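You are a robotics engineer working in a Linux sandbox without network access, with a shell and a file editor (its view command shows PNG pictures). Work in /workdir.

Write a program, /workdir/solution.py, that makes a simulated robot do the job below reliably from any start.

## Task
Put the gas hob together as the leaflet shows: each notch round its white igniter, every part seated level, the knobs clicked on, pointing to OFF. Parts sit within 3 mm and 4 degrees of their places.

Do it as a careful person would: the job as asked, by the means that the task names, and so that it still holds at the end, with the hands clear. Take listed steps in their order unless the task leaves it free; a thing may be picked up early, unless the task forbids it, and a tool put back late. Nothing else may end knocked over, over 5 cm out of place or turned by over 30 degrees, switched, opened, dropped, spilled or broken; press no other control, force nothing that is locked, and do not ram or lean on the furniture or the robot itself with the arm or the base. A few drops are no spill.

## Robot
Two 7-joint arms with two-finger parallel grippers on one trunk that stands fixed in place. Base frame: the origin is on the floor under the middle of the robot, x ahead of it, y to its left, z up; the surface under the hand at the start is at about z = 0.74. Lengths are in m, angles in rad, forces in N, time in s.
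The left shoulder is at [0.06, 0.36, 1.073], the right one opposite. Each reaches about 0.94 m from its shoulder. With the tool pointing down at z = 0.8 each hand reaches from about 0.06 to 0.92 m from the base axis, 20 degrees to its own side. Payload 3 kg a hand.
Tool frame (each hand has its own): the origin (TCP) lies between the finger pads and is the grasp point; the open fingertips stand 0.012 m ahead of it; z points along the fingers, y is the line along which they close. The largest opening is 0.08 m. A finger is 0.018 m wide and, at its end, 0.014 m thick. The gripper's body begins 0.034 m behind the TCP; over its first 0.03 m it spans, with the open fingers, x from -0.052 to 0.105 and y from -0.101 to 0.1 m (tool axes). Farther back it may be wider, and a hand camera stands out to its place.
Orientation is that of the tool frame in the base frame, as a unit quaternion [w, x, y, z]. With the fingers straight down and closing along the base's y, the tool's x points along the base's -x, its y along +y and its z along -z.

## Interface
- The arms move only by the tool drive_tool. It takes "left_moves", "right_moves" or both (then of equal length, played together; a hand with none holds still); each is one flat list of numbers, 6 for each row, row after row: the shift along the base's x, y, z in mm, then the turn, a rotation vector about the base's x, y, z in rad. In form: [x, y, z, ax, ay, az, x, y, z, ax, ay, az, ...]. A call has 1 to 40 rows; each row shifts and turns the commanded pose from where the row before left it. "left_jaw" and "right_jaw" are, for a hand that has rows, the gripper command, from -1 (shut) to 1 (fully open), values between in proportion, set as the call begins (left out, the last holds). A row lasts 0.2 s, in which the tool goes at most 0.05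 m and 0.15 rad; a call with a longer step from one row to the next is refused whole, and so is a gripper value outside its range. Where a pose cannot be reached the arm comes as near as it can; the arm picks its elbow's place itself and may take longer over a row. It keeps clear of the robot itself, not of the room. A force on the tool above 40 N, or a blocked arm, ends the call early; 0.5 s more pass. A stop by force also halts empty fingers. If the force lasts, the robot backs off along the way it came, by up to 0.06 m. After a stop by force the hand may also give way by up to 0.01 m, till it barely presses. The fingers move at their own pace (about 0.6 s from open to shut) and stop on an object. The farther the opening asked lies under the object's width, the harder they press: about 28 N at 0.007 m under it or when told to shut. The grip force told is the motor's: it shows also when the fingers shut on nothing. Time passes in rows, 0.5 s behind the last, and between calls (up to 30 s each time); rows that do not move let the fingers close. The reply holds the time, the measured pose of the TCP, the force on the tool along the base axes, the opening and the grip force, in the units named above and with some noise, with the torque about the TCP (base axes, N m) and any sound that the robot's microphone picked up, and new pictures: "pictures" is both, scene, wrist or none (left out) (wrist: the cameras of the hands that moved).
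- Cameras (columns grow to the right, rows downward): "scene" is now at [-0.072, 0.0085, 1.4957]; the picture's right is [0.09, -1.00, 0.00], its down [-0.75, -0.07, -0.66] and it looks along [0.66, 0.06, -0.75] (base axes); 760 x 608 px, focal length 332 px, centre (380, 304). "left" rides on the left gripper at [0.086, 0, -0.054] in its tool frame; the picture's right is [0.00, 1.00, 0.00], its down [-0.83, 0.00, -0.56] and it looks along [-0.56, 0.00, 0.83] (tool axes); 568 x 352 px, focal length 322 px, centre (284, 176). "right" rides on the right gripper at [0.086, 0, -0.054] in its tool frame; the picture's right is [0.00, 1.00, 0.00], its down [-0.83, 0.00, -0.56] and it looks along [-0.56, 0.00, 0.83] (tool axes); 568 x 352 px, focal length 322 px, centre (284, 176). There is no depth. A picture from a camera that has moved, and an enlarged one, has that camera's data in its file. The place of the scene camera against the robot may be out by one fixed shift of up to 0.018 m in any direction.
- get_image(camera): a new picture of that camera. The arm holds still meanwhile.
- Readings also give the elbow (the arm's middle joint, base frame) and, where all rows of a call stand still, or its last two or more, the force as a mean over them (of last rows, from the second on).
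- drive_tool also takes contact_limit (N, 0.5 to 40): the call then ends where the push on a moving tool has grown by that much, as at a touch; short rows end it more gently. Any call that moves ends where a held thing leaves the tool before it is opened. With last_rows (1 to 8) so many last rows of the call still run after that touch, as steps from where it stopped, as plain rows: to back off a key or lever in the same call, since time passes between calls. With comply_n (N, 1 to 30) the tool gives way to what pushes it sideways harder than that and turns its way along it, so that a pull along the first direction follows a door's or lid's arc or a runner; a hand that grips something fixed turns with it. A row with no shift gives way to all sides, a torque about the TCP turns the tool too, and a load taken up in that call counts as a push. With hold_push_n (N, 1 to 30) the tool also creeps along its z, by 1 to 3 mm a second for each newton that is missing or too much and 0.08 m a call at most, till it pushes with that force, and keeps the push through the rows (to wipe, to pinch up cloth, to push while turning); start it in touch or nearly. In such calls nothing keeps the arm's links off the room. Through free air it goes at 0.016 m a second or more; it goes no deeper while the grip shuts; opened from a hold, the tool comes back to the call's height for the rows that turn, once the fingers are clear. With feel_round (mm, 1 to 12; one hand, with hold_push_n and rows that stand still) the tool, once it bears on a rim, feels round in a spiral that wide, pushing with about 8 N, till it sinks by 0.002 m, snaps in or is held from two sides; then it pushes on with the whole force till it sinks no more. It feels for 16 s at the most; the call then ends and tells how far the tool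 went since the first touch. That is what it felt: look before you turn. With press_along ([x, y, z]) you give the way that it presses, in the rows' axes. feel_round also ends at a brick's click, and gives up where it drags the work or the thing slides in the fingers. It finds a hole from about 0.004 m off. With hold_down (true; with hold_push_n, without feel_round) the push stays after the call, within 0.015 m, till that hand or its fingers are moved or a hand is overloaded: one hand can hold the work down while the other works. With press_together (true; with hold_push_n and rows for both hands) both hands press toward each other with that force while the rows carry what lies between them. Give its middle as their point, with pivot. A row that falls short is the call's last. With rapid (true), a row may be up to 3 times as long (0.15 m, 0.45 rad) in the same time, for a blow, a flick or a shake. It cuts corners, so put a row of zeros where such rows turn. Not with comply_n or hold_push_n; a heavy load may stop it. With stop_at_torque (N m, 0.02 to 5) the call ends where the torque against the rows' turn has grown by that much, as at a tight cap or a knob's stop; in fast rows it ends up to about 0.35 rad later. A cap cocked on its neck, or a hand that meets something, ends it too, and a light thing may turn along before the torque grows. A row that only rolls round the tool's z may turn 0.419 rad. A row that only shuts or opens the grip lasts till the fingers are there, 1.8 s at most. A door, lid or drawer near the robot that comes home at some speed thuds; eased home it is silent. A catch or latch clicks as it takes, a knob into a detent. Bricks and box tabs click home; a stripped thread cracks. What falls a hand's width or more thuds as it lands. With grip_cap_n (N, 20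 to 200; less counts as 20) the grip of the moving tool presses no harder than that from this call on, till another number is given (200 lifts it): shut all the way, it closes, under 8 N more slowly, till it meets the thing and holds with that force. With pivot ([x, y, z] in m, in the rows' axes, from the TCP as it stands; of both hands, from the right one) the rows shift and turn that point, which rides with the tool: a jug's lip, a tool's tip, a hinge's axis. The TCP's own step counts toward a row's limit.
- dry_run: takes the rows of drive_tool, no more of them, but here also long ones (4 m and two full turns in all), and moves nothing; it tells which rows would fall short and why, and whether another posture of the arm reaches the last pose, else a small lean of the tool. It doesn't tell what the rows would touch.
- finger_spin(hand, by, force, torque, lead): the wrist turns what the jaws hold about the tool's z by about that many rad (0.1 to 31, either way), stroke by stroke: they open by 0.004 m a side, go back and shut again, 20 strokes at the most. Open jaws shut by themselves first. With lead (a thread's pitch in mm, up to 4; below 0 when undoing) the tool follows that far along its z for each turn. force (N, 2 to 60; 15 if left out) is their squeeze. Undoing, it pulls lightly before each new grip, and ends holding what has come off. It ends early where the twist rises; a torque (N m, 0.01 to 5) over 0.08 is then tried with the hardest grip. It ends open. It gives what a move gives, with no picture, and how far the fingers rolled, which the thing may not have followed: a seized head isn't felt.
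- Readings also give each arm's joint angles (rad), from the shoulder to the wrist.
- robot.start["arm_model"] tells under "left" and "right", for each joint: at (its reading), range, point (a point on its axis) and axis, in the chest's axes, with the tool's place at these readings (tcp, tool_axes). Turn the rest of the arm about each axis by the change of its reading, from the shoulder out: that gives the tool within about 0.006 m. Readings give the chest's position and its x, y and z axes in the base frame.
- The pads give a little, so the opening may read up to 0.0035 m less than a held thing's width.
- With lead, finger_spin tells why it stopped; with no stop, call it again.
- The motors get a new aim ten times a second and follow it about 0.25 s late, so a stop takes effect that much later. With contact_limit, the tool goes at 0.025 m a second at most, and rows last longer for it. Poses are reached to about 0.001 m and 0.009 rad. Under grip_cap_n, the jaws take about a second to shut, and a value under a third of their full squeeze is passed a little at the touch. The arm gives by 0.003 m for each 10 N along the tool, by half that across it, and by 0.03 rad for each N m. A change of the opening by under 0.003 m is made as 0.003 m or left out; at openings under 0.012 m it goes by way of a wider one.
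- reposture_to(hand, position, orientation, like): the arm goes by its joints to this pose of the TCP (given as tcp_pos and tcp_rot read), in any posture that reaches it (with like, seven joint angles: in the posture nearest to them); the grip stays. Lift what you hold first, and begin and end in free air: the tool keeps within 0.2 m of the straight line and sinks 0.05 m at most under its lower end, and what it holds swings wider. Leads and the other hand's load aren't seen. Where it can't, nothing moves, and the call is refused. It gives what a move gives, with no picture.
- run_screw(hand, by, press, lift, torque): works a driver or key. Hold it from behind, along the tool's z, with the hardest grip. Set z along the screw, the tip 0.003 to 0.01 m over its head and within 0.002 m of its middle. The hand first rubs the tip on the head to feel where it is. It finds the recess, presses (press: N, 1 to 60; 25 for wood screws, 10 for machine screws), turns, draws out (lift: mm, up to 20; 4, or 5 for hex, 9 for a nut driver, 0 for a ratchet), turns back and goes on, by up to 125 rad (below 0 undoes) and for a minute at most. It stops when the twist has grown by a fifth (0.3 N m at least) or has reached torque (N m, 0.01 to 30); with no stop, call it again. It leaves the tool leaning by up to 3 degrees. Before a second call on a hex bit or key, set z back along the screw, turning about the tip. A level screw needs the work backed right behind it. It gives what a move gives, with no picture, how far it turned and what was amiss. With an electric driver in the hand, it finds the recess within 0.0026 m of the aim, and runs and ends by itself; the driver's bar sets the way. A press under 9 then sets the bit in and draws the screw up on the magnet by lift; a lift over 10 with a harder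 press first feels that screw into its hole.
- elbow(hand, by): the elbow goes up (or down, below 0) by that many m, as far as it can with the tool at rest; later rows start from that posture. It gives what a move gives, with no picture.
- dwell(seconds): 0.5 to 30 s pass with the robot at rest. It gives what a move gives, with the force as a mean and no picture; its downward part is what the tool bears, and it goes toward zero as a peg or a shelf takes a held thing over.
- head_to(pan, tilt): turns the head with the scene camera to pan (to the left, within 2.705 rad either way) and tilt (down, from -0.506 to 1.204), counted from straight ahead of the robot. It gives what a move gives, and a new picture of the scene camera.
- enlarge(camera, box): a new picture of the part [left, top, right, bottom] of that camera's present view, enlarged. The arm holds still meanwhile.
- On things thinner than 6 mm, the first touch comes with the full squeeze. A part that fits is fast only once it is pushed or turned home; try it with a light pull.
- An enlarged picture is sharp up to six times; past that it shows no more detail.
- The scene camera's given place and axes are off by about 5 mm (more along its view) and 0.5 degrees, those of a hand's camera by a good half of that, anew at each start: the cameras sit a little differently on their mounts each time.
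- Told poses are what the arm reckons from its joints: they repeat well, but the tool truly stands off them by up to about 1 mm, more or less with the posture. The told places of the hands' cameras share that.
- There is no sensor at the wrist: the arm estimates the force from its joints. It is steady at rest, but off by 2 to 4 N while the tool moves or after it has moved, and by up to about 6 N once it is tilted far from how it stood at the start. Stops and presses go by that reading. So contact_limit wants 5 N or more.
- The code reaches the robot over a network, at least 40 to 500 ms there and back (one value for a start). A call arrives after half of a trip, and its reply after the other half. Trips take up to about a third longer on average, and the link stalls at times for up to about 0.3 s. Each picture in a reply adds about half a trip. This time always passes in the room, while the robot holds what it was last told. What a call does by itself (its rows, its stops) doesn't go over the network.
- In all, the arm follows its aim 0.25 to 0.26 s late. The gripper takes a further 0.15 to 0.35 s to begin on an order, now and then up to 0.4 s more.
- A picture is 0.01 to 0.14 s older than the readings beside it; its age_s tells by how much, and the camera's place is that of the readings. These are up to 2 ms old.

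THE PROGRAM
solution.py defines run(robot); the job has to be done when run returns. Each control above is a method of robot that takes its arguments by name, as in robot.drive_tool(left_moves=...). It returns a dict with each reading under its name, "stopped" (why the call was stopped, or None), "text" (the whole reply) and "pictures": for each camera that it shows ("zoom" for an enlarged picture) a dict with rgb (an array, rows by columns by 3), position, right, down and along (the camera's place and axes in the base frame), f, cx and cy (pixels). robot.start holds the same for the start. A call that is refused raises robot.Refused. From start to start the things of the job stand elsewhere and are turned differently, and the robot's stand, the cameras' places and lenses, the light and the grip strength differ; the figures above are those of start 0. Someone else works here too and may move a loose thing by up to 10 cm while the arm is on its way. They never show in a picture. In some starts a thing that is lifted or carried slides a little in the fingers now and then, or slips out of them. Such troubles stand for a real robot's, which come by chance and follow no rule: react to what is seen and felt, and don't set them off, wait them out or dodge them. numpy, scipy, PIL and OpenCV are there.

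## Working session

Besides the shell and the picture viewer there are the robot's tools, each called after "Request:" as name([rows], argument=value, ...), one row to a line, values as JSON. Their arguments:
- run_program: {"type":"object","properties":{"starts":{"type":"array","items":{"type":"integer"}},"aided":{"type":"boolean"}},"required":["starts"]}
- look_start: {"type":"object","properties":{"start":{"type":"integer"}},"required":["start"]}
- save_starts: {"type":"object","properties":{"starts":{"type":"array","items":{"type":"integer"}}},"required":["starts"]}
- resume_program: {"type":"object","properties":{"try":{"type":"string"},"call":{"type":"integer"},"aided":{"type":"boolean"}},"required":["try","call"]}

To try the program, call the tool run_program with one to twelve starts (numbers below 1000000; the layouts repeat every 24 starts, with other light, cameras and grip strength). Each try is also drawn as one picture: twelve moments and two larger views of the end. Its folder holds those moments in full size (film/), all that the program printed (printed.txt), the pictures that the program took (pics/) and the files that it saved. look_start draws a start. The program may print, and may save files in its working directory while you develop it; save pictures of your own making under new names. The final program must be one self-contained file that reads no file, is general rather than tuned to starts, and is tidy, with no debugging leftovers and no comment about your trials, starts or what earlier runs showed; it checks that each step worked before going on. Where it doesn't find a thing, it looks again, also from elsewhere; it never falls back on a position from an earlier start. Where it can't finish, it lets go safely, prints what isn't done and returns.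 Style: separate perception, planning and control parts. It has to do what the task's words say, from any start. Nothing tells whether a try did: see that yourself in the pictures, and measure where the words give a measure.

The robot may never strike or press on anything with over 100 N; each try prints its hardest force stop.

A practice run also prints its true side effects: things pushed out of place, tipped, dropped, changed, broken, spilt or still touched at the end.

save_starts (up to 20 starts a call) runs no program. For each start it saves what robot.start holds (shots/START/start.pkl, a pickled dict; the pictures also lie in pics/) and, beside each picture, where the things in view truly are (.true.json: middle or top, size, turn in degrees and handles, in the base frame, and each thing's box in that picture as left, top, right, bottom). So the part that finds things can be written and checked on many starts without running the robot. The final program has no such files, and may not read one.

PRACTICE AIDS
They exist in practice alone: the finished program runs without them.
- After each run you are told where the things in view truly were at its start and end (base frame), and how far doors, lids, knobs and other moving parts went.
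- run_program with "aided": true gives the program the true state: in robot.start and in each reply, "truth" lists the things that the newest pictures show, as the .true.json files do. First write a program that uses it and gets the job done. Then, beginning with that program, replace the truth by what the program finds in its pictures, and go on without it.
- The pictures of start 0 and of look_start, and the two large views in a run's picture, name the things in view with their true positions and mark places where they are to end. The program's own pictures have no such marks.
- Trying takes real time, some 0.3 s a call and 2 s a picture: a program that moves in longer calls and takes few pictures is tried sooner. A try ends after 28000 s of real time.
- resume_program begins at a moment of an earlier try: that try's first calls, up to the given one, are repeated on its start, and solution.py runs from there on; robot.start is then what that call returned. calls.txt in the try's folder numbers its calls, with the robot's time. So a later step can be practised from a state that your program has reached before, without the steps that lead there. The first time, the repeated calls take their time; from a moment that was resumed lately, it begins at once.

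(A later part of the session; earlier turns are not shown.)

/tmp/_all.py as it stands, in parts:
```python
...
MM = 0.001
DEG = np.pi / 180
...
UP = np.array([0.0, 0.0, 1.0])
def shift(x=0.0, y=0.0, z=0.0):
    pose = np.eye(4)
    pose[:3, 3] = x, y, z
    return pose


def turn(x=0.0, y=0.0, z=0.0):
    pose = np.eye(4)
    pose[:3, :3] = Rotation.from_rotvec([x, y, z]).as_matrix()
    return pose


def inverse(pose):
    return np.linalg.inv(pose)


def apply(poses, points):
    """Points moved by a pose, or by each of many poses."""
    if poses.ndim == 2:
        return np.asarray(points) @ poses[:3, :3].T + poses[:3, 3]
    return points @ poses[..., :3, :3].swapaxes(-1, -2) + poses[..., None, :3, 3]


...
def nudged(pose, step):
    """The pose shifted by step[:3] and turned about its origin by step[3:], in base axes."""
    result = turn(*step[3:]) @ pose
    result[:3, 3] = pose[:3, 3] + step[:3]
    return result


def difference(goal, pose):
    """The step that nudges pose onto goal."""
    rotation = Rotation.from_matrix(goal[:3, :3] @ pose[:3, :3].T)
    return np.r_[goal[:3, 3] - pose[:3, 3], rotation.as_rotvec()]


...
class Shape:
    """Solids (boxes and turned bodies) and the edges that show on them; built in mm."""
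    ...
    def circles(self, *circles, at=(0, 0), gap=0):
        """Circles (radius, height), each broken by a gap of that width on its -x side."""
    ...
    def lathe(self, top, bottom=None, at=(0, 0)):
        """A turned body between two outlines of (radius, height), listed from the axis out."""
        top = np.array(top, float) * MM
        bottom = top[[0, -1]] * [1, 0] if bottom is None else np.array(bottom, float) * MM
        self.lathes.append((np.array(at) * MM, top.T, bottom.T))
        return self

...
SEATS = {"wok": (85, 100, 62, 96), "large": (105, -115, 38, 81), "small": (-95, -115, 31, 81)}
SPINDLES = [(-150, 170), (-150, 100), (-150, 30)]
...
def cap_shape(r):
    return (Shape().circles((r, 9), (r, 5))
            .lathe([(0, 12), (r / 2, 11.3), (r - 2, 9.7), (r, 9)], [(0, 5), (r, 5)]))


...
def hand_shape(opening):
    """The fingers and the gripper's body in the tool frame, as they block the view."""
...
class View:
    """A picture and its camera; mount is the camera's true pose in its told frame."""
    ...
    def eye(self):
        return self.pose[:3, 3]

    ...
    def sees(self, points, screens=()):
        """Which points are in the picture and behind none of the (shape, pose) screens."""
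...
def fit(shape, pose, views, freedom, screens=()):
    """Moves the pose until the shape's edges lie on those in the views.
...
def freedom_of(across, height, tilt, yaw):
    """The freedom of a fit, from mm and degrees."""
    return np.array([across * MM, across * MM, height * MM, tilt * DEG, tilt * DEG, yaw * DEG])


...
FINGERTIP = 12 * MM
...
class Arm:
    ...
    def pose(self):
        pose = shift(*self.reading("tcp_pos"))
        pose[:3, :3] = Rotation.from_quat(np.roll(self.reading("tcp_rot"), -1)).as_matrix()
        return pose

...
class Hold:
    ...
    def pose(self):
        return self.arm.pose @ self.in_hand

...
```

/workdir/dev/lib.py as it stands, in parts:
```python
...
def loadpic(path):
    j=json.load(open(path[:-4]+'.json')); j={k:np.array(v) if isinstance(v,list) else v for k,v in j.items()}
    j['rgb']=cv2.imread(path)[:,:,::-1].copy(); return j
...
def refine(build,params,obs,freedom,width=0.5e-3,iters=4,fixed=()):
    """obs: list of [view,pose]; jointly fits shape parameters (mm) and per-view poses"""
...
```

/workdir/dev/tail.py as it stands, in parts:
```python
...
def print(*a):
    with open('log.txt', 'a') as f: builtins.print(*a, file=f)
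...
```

View /tmp/m.png

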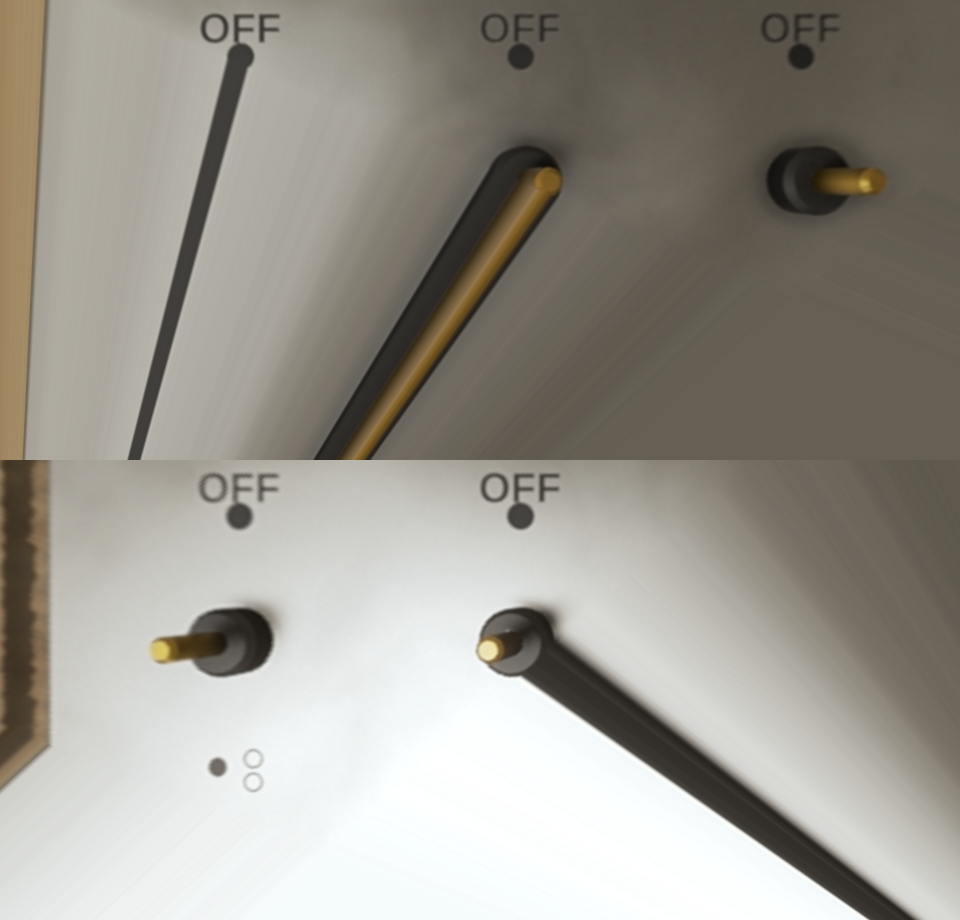

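```bash
cd /workdir; cat > /tmp/o.py <<'E'
exec(open('dev/lib.py').read())
def build(**p):
    s=Shape()
    for x, y, r, half in SEATS.values():
        s.circles((r - 4.75, 0), (r - 9, 8.1), (r - 10.4, 9.6), (r - 14, 9.6),(r - 17.9, 2.9), at=(x, y))
        s.lathe([(0, 2.9), (r - 17.9, 2.9), (r - 14, 9.6), (r - 10.4, 9.6), (r - 9, 8.1),(r - 4.75, 0)], at=(x, y))
        for at in [(x + dx, y + dy) for dx in (-half, half) for dy in (-half, half)]:
            s.circles((6.4, 3), (8.4, 2), (8.4, 0), at=at); s.lathe([(6.4, 3), (7.5, 3), (8.4, 2)], at=at)
    for x,y in SPINDLES:
        s.circles((p['cr'], 0), (p['cr'], p['cz']), (p['tr'], p['tz']), (p['pr'], p['pz']), (p['br'],p['tz']), at=(x, y))
        s.circles((p['dr'], 0), at=(x + p['dx'], y))
        for k in 'abc': s.circles((p['sr'],0),at=(x+p[k+'x'],y+p[k+'y']))
        s.lathe([(0, 21.6), (2.8, 20.6), (3, 6.9), (6.9, 6.9), (8.3, 5.4)], at=(x, y))
    return s
P=dict(cr=8.3,cz=5.4,tr=6.9,tz=6.9,pr=2.8,pz=20.6,br=3.0,dr=3.1,dx=31,sr=2.4,ax=-31.75,ay=5.5,bx=-29.6,by=-3.3,cx=-35.5,cy=-3.3)
obs=[]; S=build(**P)
for d in sorted(glob.glob('runs/018_start*')):
    L=open(d+'/log.txt').read().split('\n')
    M={l.split()[1]:nudged(np.eye(4),np.array(l.split()[2:8],float)*freedom_of(1,1,1,1)) for l in L[:2]}
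    h=L[0].split('|')[1].split(); hob=shift(*np.array(h[:3],float)*MM)@turn(z=float(h[3][1:])*DEG)
    for f in sorted(glob.glob(d+'/pics/*_left.png')+glob.glob(d+'/pics/*_right.png')):
        n=int(os.path.basename(f)[:3])
        if not 10<n<130: continue
        v=View(loadpic(f),M[f.split('_')[-1][:-4]],[(hand_shape(.04),np.eye(4))]); v.screens=[]
        c=apply(hob,np.array([[x-32,y,0] for x,y in SPINDLES])*MM)
        if v.sees(c).any() and np.linalg.norm(c-v.eye,axis=1).min()<.25:
            ft=fit(S,hob,[v],freedom_of(1,1,.2,.2))
            if ft.quality>.3: obs.append([v,ft.pose])
print(len(obs))
refine(build,P,obs,freedom_of(1,1,.2,.2))
E
python3 /tmp/o.py
```

```text
8
cr=8.25(0.04) cz=5.30(0.13) tr=7.18(0.06) tz=7.39(0.14) pr=2.86(0.06) pz=20.50(0.14) br=2.81(0.13) dr=3.09(0.06) dx=31.02(0.09) sr=2.07(0.04) ax=-31.56(0.13) ay=5.45(0.12) bx=-29.01(0.11) by=-3.57(0.11) cx=-35.79(0.12) cy=-3.88(0.13)
```

```bash
cd /workdir; python3 - <<'E'
import re
s=open('/tmp/o.py').read()
s=s.replace("for x,y in SPINDLES:","for (x,y),k in zip(SPINDLES,'abc'):")
s=s.replace("        for k in 'abc': s.circles","        s.circles")
s=s.replace("s.circles((p['cr'], 0), (p['cr'], p['cz']), (p['tr'], p['tz']), (p['pr'], p['pz']), (p['br'],p['tz']), at=(x, y))","pass")
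s=s.replace("cr=8.3,cz=5.4,tr=6.9,tz=6.9,pr=2.8,pz=20.6,br=3.0,","")
s=s.replace("if not 10<n<130: continue","if not 10<n: continue").replace("ft.quality>.3","ft.quality>.2").replace("obs,freedom_of(1,1,.2,.2))","obs,freedom_of(1,1,.2,.2),fixed=('dx',))")
exec(s)
E
```

```text
92
dr=2.97(0.02) sr=1.99(0.02) ax=-31.61(0.06) ay=5.36(0.07) bx=-29.48(0.05) by=-3.49(0.05) cx=-35.24(0.05) cy=-3.57(0.05)
```

```bash
cd /workdir; for s in 0 4; do grep -v find_fallen runs/018_start$s/log.txt | grep -A6 -E "MOVE .* (wok burner base|brass inner crown|wok burner cap)" | cut -c1-135 | grep -v '^--'; done
```

```text
[37] t=70 MOVE right wok burner base g0 at 663.1 -228.7 740.6 y42.9 t0.1 cost 5.0 lean 0 head 43 -> 549.8 160.9 780.4 y11.3 t0.0
    [39] sight q0.63 (0.63 0.63) s0.95 d 0.5 -1.1 -0.5 0.1 0.0 0.1 | f-t -0.5 0.2 0.2 t0 z[0.74, 0.764]
    grip 29.2 miss -0.2 0.0 -0.3 -0.0 0.0 0.3
    [47] check_hold q0.64 (0.64 0.64) s0.64 d -0.6 0.3 -0.4 0.2 0.0 -0.4 | f-t 0.5 -0.2 -0.1 t0 z[0.811, 0.835]
    down -0.1 0.5 -0.4 0.3 0.5 0.4
[54] t=127 MOVE left wok burner base g0 at 549.6 161.4 780.1 y11.6 t0.6 cost 0.0 lean 0 head 12 -> wok burner base
    [57] sight q0.62 (0.62 0.62) s0.96 d 1.1 1.4 0.2 -0.0 -0.3 -1.0 | f-t 0.8 1.7 0.2 t0 z[0.78, 0.804]
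    grip 29.2 miss -0.7 -0.1 0.8 -0.1 -0.4 -0.2
    [65] check_hold q0.60 (0.60 0.59) s0.66 d -0.3 1.1 0.2 0.1 -0.0 -0.5 | f-t 1.3 1.3 1.1 t0 z[0.81, 0.835]
    [65] target hob q0.61 s0.05 d 0.6 0.7 0.1 0.1 0.0 -0.0 
    down 0.8 0.5 -0.1 0.0 -0.0 -0.2
    [74] seated q0.58 (0.58 0.58) s0.96 d 0.0 0.7 -0.2 0.1 0.1 -0.3 | f-t 1.4 2.1 0.4 t0 z[0.782, 0.806]
[134] t=276 MOVE left brass inner crown g0 at 473.0 -199.0 740.4 y0.0 t0.0 cost 2.6 lean 0 head -60 -> brass inner crown
    [136] sight q0.57 (0.57 0.58) s0.79 d 1.5 -0.6 -0.7 0.0 0.0 -0.0 | f-t 0.5 0.4 0.1 t0 z[0.74, 0.759]
    grip 37.3 miss 0.6 -0.3 -0.2 -0.0 0.4 -0.3
    [141] check_hold q0.68 (0.68 0.68) s0.74 d 1.5 0.7 0.3 -0.0 -0.1 0.0 | f-t 1.0 1.7 0.0 t1 z[0.828, 0.848]
    [141] target wok burner base q0.55 s0.59 d 0.6 1.1 0.2 0.1 -0.1 0.0 | f-t 1.4 1.9 0.6 t0 z[0.782, 0.806]
    down 0.9 -0.2 -0.8 0.0 0.1 -0.1
    [150] seated q0.65 (0.65 0.66) s0.78 d -0.8 0.3 -0.1 0.0 -0.0 -0.0 | f-t 0.5 1.2 1.0 t0 z[0.798, 0.817]
[170] t=343 MOVE left wok burner cap g1 at 501.1 -267.8 740.4 y-0.0 t0.0 cost 0.5 lean 8 head -15 -> wok burner cap
    [172] sight q0.76 (0.76 0.77) s0.72 d 1.6 -0.4 -0.4 0.0 0.0 0.0 | f-t 0.7 0.8 0.0 t0 z[0.74, 0.752]
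    grip 40.5 miss 0.2 0.7 0.2 0.1 0.0 0.1
    [180] check_hold q0.63 (0.42 0.63) s0.65 d 2.2 1.0 -3.4 0.0 -1.2 0.0 | f-t 2.6 1.6 -0.1 t1 z[0.839, 0.851]
    [180] target brass inner crown q0.61 s0.67 d 0.9 2.3 0.1 0.0 -0.0 0.0 | f-t 0.7 2.1 1.0 t0 z[0.798, 0.817]
    down 0.6 -0.0 -1.6 0.2 0.0 0.3
    [189] seated q0.61 (0.61 0.65) s0.72 d -2.2 0.4 0.0 0.0 -0.1 -0.0 | f-t 0.5 1.5 1.5 t0 z[0.811, 0.823]
[34] t=64 MOVE left wok burner base g0 at 623.4 -129.7 740.5 y31.9 t0.1 cost 0.1 lean 0 head 17 -> wok burner base
    [37] sight q0.60 (0.60 0.60) s0.94 d 0.4 -0.7 -0.2 0.3 -0.0 0.1 | f-t -0.2 0.6 0.3 t0 z[0.74, 0.764]
    grip 29.6 miss 0.3 0.6 -0.0 -0.0 0.1 0.3
    [45] check_hold q0.63 (0.63 0.63) s0.62 d -0.3 0.3 -0.1 0.2 -0.3 0.1 | f-t -0.1 -0.2 0.3 t0 z[0.812, 0.836]
    [45] target hob q0.62 s0.06 d 0.3 0.3 -0.3 0.0 0.0 0.0 
    down 0.5 -0.1 0.1 0.0 0.2 -0.2
    [54] seated q0.65 (0.65 0.65) s0.96 d 0.6 0.1 -0.1 0.1 -0.0 -0.1 | f-t -0.4 0.4 0.1 t0 z[0.782, 0.806]
[133] t=270 MOVE left brass inner crown g0 at 428.8 -69.2 740.4 y-0.0 t0.0 cost 2.6 lean 0 head -90 -> brass inner crown
    [135] sight q0.61 (0.61 0.62) s0.79 d 0.5 -0.7 -0.8 0.0 -0.0 0.0 | f-t -0.7 0.1 0.1 t0 z[0.74, 0.759]
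    grip 36.8 miss 0.1 0.1 0.2 0.3 0.2 -0.0
    [143] check_hold q0.66 (0.66 0.65) s0.71 d 0.1 -0.2 0.1 0.0 -0.0 0.0 | f-t 0.4 -0.3 0.3 t1 z[0.828, 0.847]
    [143] target wok burner base q0.58 s0.59 d 0.8 0.4 0.1 0.1 -0.1 0.0 | f-t -0.6 0.4 0.5 t0 z[0.782, 0.806]
    down 0.5 0.0 -0.7 -0.0 -0.0 0.3
    [152] seated q0.66 (0.66 0.68) s0.79 d 0.1 0.4 -0.0 -0.0 -0.1 -0.0 | f-t -0.5 -0.2 1.0 t0 z[0.798, 0.817]
[169] t=333 MOVE left wok burner cap g1 at 465.4 -153.8 740.3 y0.0 t0.0 cost 0.3 lean 0 head -0 -> wok burner cap
    [171] sight q0.77 (0.77 0.76) s0.71 d 0.7 -0.9 -0.5 0.0 0.1 0.0 | f-t 0.1 0.2 -0.2 t0 z[0.74, 0.752]
    grip 40.4 miss 0.1 0.1 0.7 0.2 -0.2 0.1
    [179] check_hold q0.67 (0.58 0.67) s0.61 d 1.4 -0.1 -0.1 -0.1 -1.6 0.0 | f-t 1.7 -0.1 -0.1 t1 z[0.841, 0.853]
    [179] target brass inner crown q0.67 s0.62 d -0.3 1.6 -0.1 -0.0 -0.0 -0.0 | f-t -0.7 -0.3 0.8 t0 z[0.798, 0.817]
    down 0.5 0.1 1.2 -0.1 -0.3 -0.1
    [188] seated q0.54 (0.54 0.59) s0.71 d -1.6 0.6 -0.2 0.0 0.0 0.0 | f-t -0.3 0.3 1.1 t0 z[0.811, 0.823]
```

```bash
cd /workdir; grep -h -A4 "MOVE.* cap " runs/018_start*/log.txt | grep check_hold | cut -c1-130; python3 - <<'E'
import cv2, numpy as np
ims=[]
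for f in ('runs/018_start4/dbg_179.jpg','runs/018_start1/dbg_226.jpg'):
    a=cv2.imread(f); ims.append(cv2.resize(a[0:300,280:600],None,fx=2,fy=2,interpolation=cv2.INTER_CUBIC))
cv2.imwrite('/tmp/m.png', np.hstack(ims))
E
```

```text
    [161] check_hold q0.50 (0.50 0.51) s0.50 d 0.9 1.0 0.0 0.3 -0.1 0.0 | f-t 0.8 1.9 0.2 t1 z[0.832, 0.845]
    [180] check_hold q0.63 (0.42 0.63) s0.65 d 2.2 1.0 -3.4 0.0 -1.2 0.0 | f-t 2.6 1.6 -0.1 t1 z[0.839, 0.851]
    [204] check_hold q0.67 (0.67 0.70) s0.57 d 0.3 0.3 0.7 0.1 -0.4 0.0 | f-t -0.2 0.3 -0.0 t0 z[0.826, 0.838]
    [250] check_hold q0.53 (0.53 0.42) s0.65 d 0.4 0.1 0.5 0.0 -0.4 -0.0 | f-t 0.3 0.2 0.2 t1 z[0.826, 0.838]
    [168] check_hold q0.54 (0.54 0.54) s0.51 d 1.7 -0.4 0.1 0.2 -0.2 -0.0 | f-t 1.3 -0.6 -0.2 t1 z[0.835, 0.848]
    [187] check_hold q0.56 (0.56 0.57) s0.62 d -0.1 -0.6 0.1 -0.0 -0.1 0.0 | f-t 1.4 -0.3 0.0 t1 z[0.841, 0.853]
    [207] check_hold q0.69 (0.69 0.70) s0.50 d 0.1 0.3 0.2 -0.0 -0.2 -0.0 | f-t 0.5 0.1 0.0 t0 z[0.826, 0.838]
    [226] check_hold q0.50 (0.50 0.50) s0.50 d 0.9 0.2 -0.1 -0.0 0.0 0.0 | f-t 2.9 -0.1 -0.3 t0 z[0.826, 0.838]
    [160] check_hold q0.49 (0.49 0.56) s0.47 d -0.6 0.2 -0.5 -0.1 -0.3 0.0 | f-t -0.9 0.6 1.3 t1 z[0.832, 0.847]
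    [179] check_hold q0.67 (0.58 0.67) s0.61 d 1.4 -0.1 -0.1 -0.1 -1.6 0.0 | f-t 1.7 -0.1 -0.1 t1 z[0.841, 0.853]
    [199] check_hold q0.64 (0.42 0.64) s0.63 d 0.5 -0.2 1.2 -0.3 -0.6 -0.0 | f-t 0.3 -0.3 0.6 t0 z[0.827, 0.839]
    [218] check_hold q0.71 (0.47 0.71) s0.63 d -0.9 -0.3 1.3 -0.4 1.4 -0.0 | f-t -1.4 -0.2 0.9 t1 z[0.826, 0.839]
    [140] check_hold q0.57 (0.57 0.57) s0.44 d 0.2 0.5 0.4 -0.3 -0.1 0.0 | f-t -0.2 1.0 1.2 t0 z[0.835, 0.846]
    [159] check_hold q0.74 (0.56 0.74) s0.64 d 1.0 0.8 -2.8 -0.3 -1.6 -0.0 | f-t 1.7 0.5 -0.4 t0 z[0.84, 0.852]
    [179] check_hold q0.61 (0.61 0.63) s0.52 d 0.1 0.3 0.5 -0.1 -0.3 0.0 | f-t 0.7 0.6 -0.1 t0 z[0.825, 0.838]
    [196] check_hold q0.86 (0.86 0.89) s0.25 d 0.2 0.0 -0.2 -0.0 0.0 0.0 | f-t -0.2 0.0 0.8 t0 z[0.826, 0.838]
```

View /tmp/m.png

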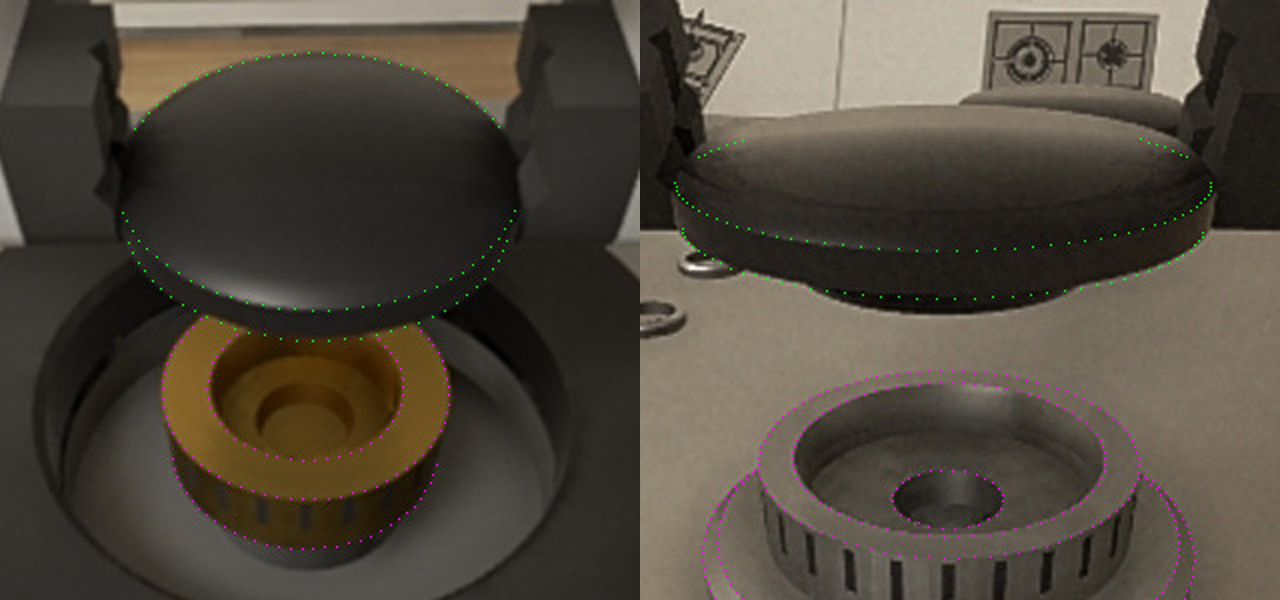

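```bash
cd /workdir; ls runs/018_start1/pics | grep -v -E 'png$' | head -5; ls runs/018_start1/pics | grep -c true; python3 - <<'E'
import cv2, numpy as np,glob,os
fs=sorted(glob.glob('runs/018_start1/pics/*_right.png')); f=[x for x in fs if 215<int(os.path.basename(x)[:3])<230]; print(f)
a=cv2.imread(f[-1])[::-1,::-1].astype(np.float32)
c=a[25:115,185:400]; c=cv2.resize(c,None,fx=6,fy=6,interpolation=cv2.INTER_CUBIC); c=np.clip((np.log(c+5)-np.log(20))/(np.log(170)-np.log(20))*255,0,255)
cv2.imwrite('/tmp/m.png',c.astype(np.uint8))
E
```

```text
000_left.json
000_right.json
000_scene.json
004_scene.json
005_zoom.json
0
[]Traceback (most recent call last):
  File "<stdin>", line 3, in <module>
IndexError: list index out of range
```

View /tmp/m.png

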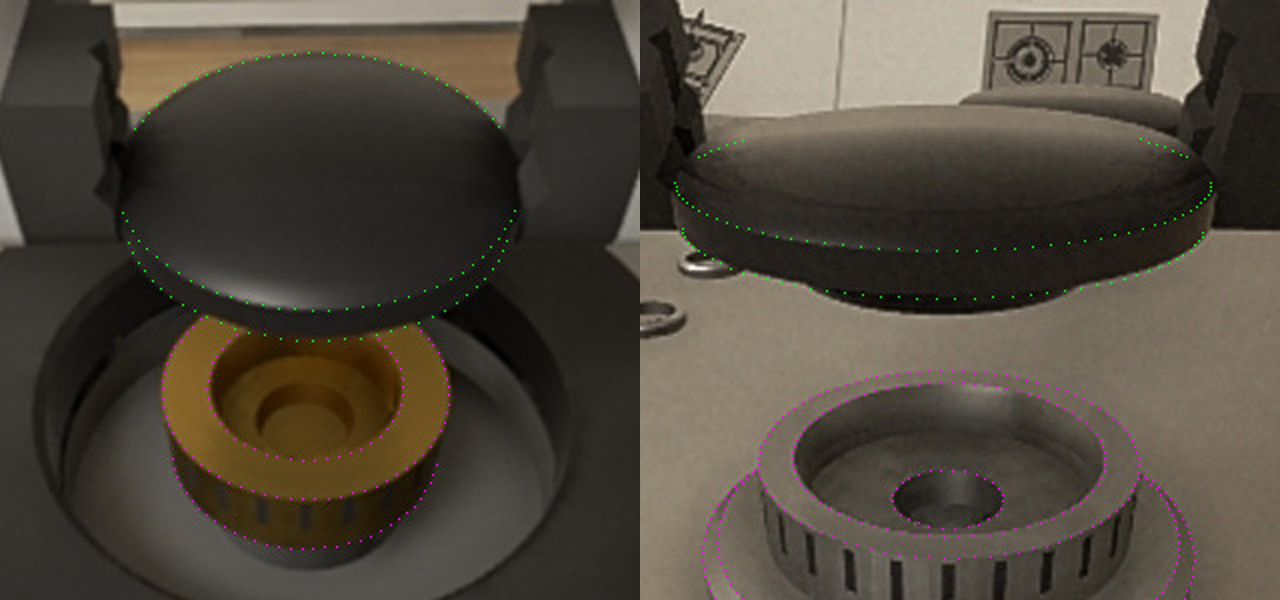

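```bash
cd /workdir; ls runs/018_start1/pics | grep png | tr '\n' ' ' | cut -c1-900; python3 - <<'E'
import cv2, numpy as np,glob,os
fs=sorted(glob.glob('runs/018_start1/pics/*_right.png')); f=min(fs,key=lambda x:abs(int(os.path.basename(x)[:3])-229)); print(f)
E
```

```text
000_left.png 000_right.png 000_scene.png 004_scene.png 005_zoom.png 006_zoom.png 007_zoom.png 008_zoom.png 009_zoom.png 010_zoom.png 011_scene.png 014_left.png 016_left.png 019_left.png 030_right.png 033_right.png 037_right.png 049_left.png 059_left.png 069_left.png 073_right.png 079_right.png 090_right.png 093_right.png 097_scene.png 098_zoom.png 100_right.png 102_right.png 105_right.png 114_right.png 124_right.png 128_left.png 137_left.png 147_left.png 156_left.png 165_left.png 168_left.png 176_left.png 186_left.png 188_left.png 197_left.png 207_left.png 209_left.png 218_left.png 228_left.png 231_right.png 240_right.png 249_right.png 252_right.png 260_right.png 269_right.png 271_right.png 288_scene.png 289_zoom.png 291_left.png 293_left.png 297_right.png 315_scene.png 316_zoom.png 318_left.png 320_left.png 324_right.png 341_scene.png 342_zoom.png 344_left.png 346_left.png 349_left.png 
runs/018_start1/pics/231_right.png
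```

```bash
cd /workdir; python3 - <<'E'
import cv2, numpy as np,glob,os
a=cv2.imread('runs/018_start1/pics/260_right.png')[::-1,::-1].astype(np.float32)
c=a[25:115,185:400]; c=cv2.resize(c,None,fx=5,fy=5,interpolation=cv2.INTER_CUBIC); c=np.clip((np.log(c.clip(0)+5)-np.log(15))/(np.log(170)-np.log(15))*255,0,255)
cv2.imwrite('/tmp/m.png',c.astype(np.uint8))
E
```

```text
(no output)
```

View /tmp/m.png

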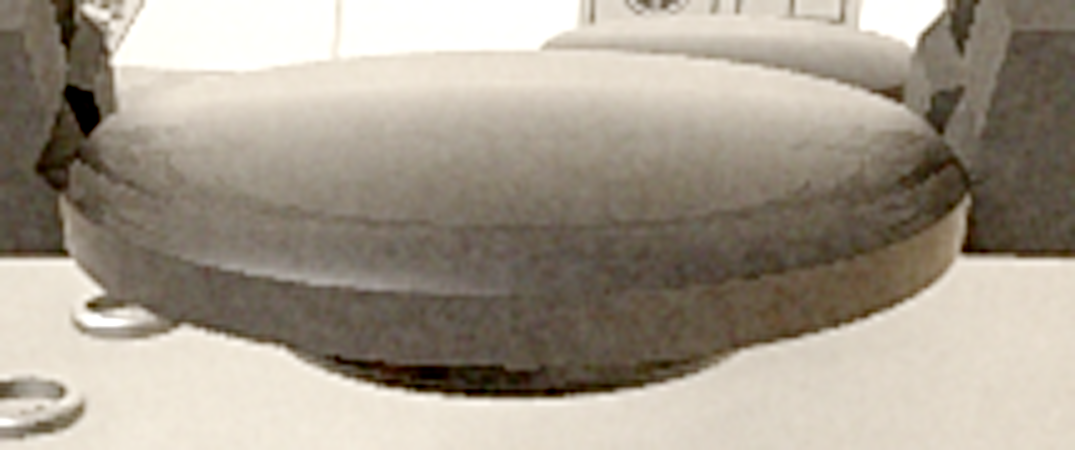

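```bash
cd /workdir; cat > /tmp/o.py <<'E'
exec(open('dev/lib.py').read())
def builder(r):
    def build(c,zt,z1,dr,top):
        return (Shape().circles((r+dr, z1), (r+dr, 5),(r-c,zt)).lathe([(0, top), (r-c, zt), (r+dr, z1)], [(0, 5), (r+dr, 5)]))
    return build
P=dict(c=2.5,zt=11.5,z1=9,dr=0,top=12)
obs={21:[],27:[],34:[]}
for d in sorted(glob.glob('runs/018_start*')):
    L=open(d+'/log.txt').read().split('\n')
    M={l.split()[1]:nudged(np.eye(4),np.array(l.split()[2:8],float)*freedom_of(1,1,1,1)) for l in L[:2]}
    for f in sorted(glob.glob(d+'/pics/*_left.png')+glob.glob(d+'/pics/*_right.png')):
        v=View(loadpic(f),M[f.split('_')[-1][:-4]])
        R=np.c_[[0,1,0],[-.83,0,-.56],[-.56,0,.83]]; cam=shift(.086,0,-.054); cam[:3,:3]=R/np.linalg.norm(R,axis=0)
        tool=v.told@inverse(cam)
        if not .835<tool[2,3]<.865: continue
        lean=np.arccos(-tool[2,2].clip(-1,1))
        best=[]
        for r in obs:
            p=shift(*tool[:3,3]-UP*(1.5*MM+FINGERTIP*np.cos(lean)+9*MM*np.sin(lean)+(r==21)*1.5*MM))
            ft=fit(builder(r)(**P),p,[v],freedom_of(2,2,.5,0)); best.append((ft.quality,r,ft.pose))
        q,r,p=max(best,key=lambda b:b[0])
        if q>.42: obs[r].append([v,p]); print(f[9:],r,'%.2f'%q,int(lean/DEG))
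for r in obs: refine(builder(r),P,obs[r],freedom_of(1,1,.5,0),fixed=('top','dr'))
E
python3 /tmp/o.py
```

```text
start0/pics/106_right.png 34 0.47 0
start0/pics/128_right.png 21 0.48 0
start0/pics/238_right.png 34 0.49 0
start1/pics/114_right.png 21 0.45 0
start1/pics/218_left.png 21 0.43 0
start1/pics/240_right.png 34 0.49 0
start1/pics/260_right.png 27 0.54 22
start4/pics/104_right.png 21 0.47 0
start4/pics/210_left.png 21 0.48 0
start4/pics/232_right.png 34 0.45 8
start4/pics/253_right.png 27 0.55 15
start9/pics/106_right.png 21 0.44 0
start9/pics/187_left.png 21 0.53 0
start9/pics/208_right.png 34 0.43 0
start9/pics/227_right.png 27 0.47 44
c=2.50(0.06) zt=10.90(0.15) z1=8.50(0.14)
c=1.85(0.11) zt=11.32(0.13) z1=8.45(0.10)
c=2.86(0.08) zt=11.06(0.12) z1=8.29(0.10)
```

```bash
cd /workdir; cat > /tmp/o.py <<'E'
exec(open('dev/lib.py').read())
def builder(r):
    def build(c,zt,z1,dr,top,z0):
        return (Shape().circles((r+dr, z1), (r+dr, z0),(r-c,zt)).lathe([(0, top), (r-c, zt), (r+dr, z1)], [(0, z0), (r+dr, z0)]))
    return build
P=dict(c=2.5,zt=11,z1=8.5,dr=0,top=12,z0=5)
cases=[(1,218,21,(1.4,-.3,0)),(4,210,21,(1.7,-.1,-.1)),(9,187,21,(1.7,.5,-.4)),(1,260,27,(2.9,-.1,-.3)),(4,253,27,(-1.4,-.2,.9)),(9,227,27,(-.2,0,.8)),(0,238,34,(-.2,.3,0)),(1,240,34,(.5,.1,0)),(4,232,34,(.3,-.3,.6)),(9,208,34,(.7,.6,-.1))]
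obs={21:[],27:[],34:[]}; rec=[]
for s,n,r,ft in cases:
    d=f'runs/018_start{s}'; L=open(d+'/log.txt').read().split('\n')
    M={l.split()[1]:nudged(np.eye(4),np.array(l.split()[2:8],float)*freedom_of(1,1,1,1)) for l in L[:2]}
    f=glob.glob(f'{d}/pics/{n}_*.png')[0]
    v=View(loadpic(f),M[f.split('_')[-1][:-4]])
    R=np.c_[[0,1,0],[-.83,0,-.56],[-.56,0,.83]]; cam=shift(.086,0,-.054); cam[:3,:3]=R/np.linalg.norm(R,axis=0)
    tool=v.told@inverse(cam); lean=np.arccos(-tool[2,2].clip(-1,1)); v.screens=[(hand_shape((2*r-1)*MM),tool)]
    p=shift(*tool[:3,3]-UP*(1.5*MM+FINGERTIP*np.cos(lean)+9*MM*np.sin(lean)+(r==21)*3*MM))
    old=fit(cap_shape(r),p,[v],freedom_of(2,2,1,0)); true=old.pose.copy(); true[:3,3]-=np.array(ft)*MM
    obs[r].append([v,true]); rec.append((s,r,v,p,true,old))
for r in obs: refine(builder(r),P,[list(o) for o in obs[r]],freedom_of(.5,.4,.5,0),fixed=('top',))
for Q in (P,dict(P,c=3,zt=11.5,z1=9),dict(P,c=2,zt=11,z1=9)):
  print(Q)
  for s,r,v,p,true,old in rec:
    new=fit(builder(r)(**Q),p,[v],freedom_of(2,2,1,0)); print(s,r,'%.2f %.2f'%(old.quality,new.quality),(difference(old.pose,true)[:3]/MM).round(1),(difference(new.pose,true)[:3]/MM).round(1))
E
python3 /tmp/o.py
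```

```text
c=1.63(0.14) zt=11.11(0.32) z1=6.57(0.40) dr=-0.15(0.16) z0=6.57(0.40)
c=1.57(0.13) zt=11.24(0.30) z1=8.50(0.32) dr=-0.14(0.13) z0=4.99(0.33)
c=1.22(0.13) zt=10.27(0.26) z1=8.94(0.27) dr=0.05(0.11) z0=5.65(0.29)
{'c': 2.5, 'zt': 11, 'z1': 8.5, 'dr': 0, 'top': 12, 'z0': 5}
1 21 0.60 0.48 [ 1.4 -0.3  0. ] [ 0.9 -0.2  0.6]
4 21 0.63 0.53 [ 1.7 -0.1 -0.1] [ 0.9 -0.   0.4]
9 21 0.69 0.57 [ 1.7  0.5 -0.4] [0.9 0.6 0.1]
1 27 0.51 0.63 [ 2.9 -0.1 -0.3] [ 2.   0.1 -0.6]
4 27 0.71 0.64 [-1.4 -0.2  0.9] [-1.2 -0.2  0.5]
9 27 0.88 0.40 [-0.2  0.   0.8] [-2.7 -0.3  3.6]
0 34 0.69 0.55 [-0.2  0.3  0. ] [-0.6  0.3  0.3]
1 34 0.69 0.54 [0.5 0.1 0. ] [0.1 0.1 0.3]
4 34 0.63 0.53 [ 0.3 -0.3  0.6] [-0.1 -0.2  0.5]
9 34 0.64 0.50 [ 0.7  0.6 -0.1] [0.3 0.6 0.2]
{'c': 3, 'zt': 11.5, 'z1': 9, 'dr': 0, 'top': 12, 'z0': 5}
1 21 0.60 0.46 [ 1.4 -0.3  0. ] [ 1.2 -0.3  0.1]
4 21 0.63 0.49 [ 1.7 -0.1 -0.1] [ 1.2 -0.  -0. ]
9 21 0.69 0.54 [ 1.7  0.5 -0.4] [ 1.1  0.6 -0.2]
1 27 0.51 0.55 [ 2.9 -0.1 -0.3] [ 3.7  0.2 -1.4]
4 27 0.71 0.56 [-1.4 -0.2  0.9] [-1.3 -0.2  0.2]
9 27 0.88 0.38 [-0.2  0.   0.8] [-3.  -0.5  4.5]
0 34 0.69 0.52 [-0.2  0.3  0. ] [-0.4  0.3 -0.1]
1 34 0.69 0.49 [0.5 0.1 0. ] [ 0.5  0.1 -0.1]
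4 34 0.63 0.46 [ 0.3 -0.3  0.6] [-0.2 -0.1  0.4]
9 34 0.64 0.46 [ 0.7  0.6 -0.1] [ 0.7  0.6 -0.2]
{'c': 2, 'zt': 11, 'z1': 9, 'dr': 0, 'top': 12, 'z0': 5}
1 21 0.60 0.45 [ 1.4 -0.3  0. ] [ 1.2 -0.3 -0. ]
4 21 0.63 0.48 [ 1.7 -0.1 -0.1] [ 1.4 -0.1 -0.3]
9 21 0.69 0.53 [ 1.7  0.5 -0.4] [ 1.5  0.5 -0.6]
1 27 0.51 0.56 [ 2.9 -0.1 -0.3] [ 2.6  0.2 -0.8]
4 27 0.71 0.56 [-1.4 -0.2  0.9] [-1.7 -0.2  0. ]
9 27 0.88 0.53 [-0.2  0.   0.8] [-2.1  0.1  6.4]
0 34 0.69 0.51 [-0.2  0.3  0. ] [-0.4  0.3 -0.2]
1 34 0.69 0.47 [0.5 0.1 0. ] [ 0.4  0.1 -0.2]
4 34 0.63 0.38 [ 0.3 -0.3  0.6] [-0.7 -0.3 -0.9]
9 34 0.64 0.44 [ 0.7  0.6 -0.1] [ 0.6  0.6 -0.3]
```

```bash
cd /workdir; python3 - <<'E'
s=open('/tmp/o.py').read()
s=s[:s.index("for r in obs: refine")]+'''
def two(r,dr,zt,db,zb): return Shape().circles((r-dr, zt), (r-db, zb)).lathe([(0, 12), (r / 2, 11.5), (r - 2, zt+.5), (r-dr, zt), (r,zb+1)], [(0, zb), (r-db, zb),(r,zb+1)])
for Q in ((0,9,0,5),(.3,9.5,0,5.3),(.8,10,0,5),(.8,10,0,5.5),(.5,9.7,.2,5.2),(1.2,10.5,0,5.3)):
  out=[]
  for s,r,v,p,true,old in rec:
    new=fit(two(r,*Q),p,[v],freedom_of(2,2,1,0)); out.append('%.2f %.1f,%.1f'%(new.quality,*(difference(new.pose,true)[[0,2]]/MM)))
  print(Q,' | '.join(out))
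'''
exec(s)
E
```

```text
(0, 9, 0, 5) 0.60 1.4,0.0 | 0.63 1.7,-0.1 | 0.69 1.7,-0.4 | 0.57 3.0,-0.2 | 0.71 -1.4,0.9 | 0.88 -0.2,0.8 | 0.69 -0.2,0.0 | 0.69 0.5,0.0 | 0.63 0.3,0.6 | 0.64 0.7,-0.1
(0.3, 9.5, 0, 5.3) 0.50 1.0,-0.1 | 0.56 1.0,-0.1 | 0.60 1.1,-0.4 | 0.43 3.7,-1.7 | 0.60 -1.1,0.8 | 0.84 -0.5,1.3 | 0.56 -0.1,-0.5 | 0.53 0.1,0.0 | 0.56 -0.2,0.8 | 0.48 0.7,-0.5
(0.8, 10, 0, 5) 0.46 1.1,0.2 | 0.52 1.3,-0.0 | 0.56 1.3,-0.2 | 0.46 2.7,3.0 | 0.56 -1.6,0.5 | 0.86 -1.0,2.7 | 0.56 -0.3,-0.1 | 0.55 0.3,-0.0 | 0.50 0.3,0.4 | 0.54 0.5,-0.1
(0.8, 10, 0, 5.5) 0.44 0.7,0.3 | 0.50 0.8,0.2 | 0.52 0.8,-0.1 | 0.46 2.7,-0.7 | 0.55 -1.1,0.5 | 0.86 -1.0,2.7 | 0.53 -0.6,-0.0 | 0.51 -0.0,0.0 | 0.52 0.0,0.3 | 0.50 0.2,-0.1
(0.5, 9.7, 0.2, 5.2) 0.48 0.1,0.3 | 0.55 0.5,0.1 | 0.60 0.2,-0.0 | 0.45 2.4,-0.4 | 0.58 -1.1,0.7 | 0.85 -0.7,1.9 | 0.52 -1.8,0.3 | 0.50 -0.5,0.3 | 0.55 -0.6,0.9 | 0.44 -0.4,-0.1
(1.2, 10.5, 0, 5.3) 0.44 1.0,0.0 | 0.51 1.3,-0.2 | 0.55 1.2,-0.5 | 0.44 1.9,3.0 | 0.49 -1.1,0.3 | 0.84 -1.3,3.8 | 0.57 -0.3,-0.4 | 0.55 0.4,-0.3 | 0.42 0.1,0.1 | 0.52 0.6,-0.5
```

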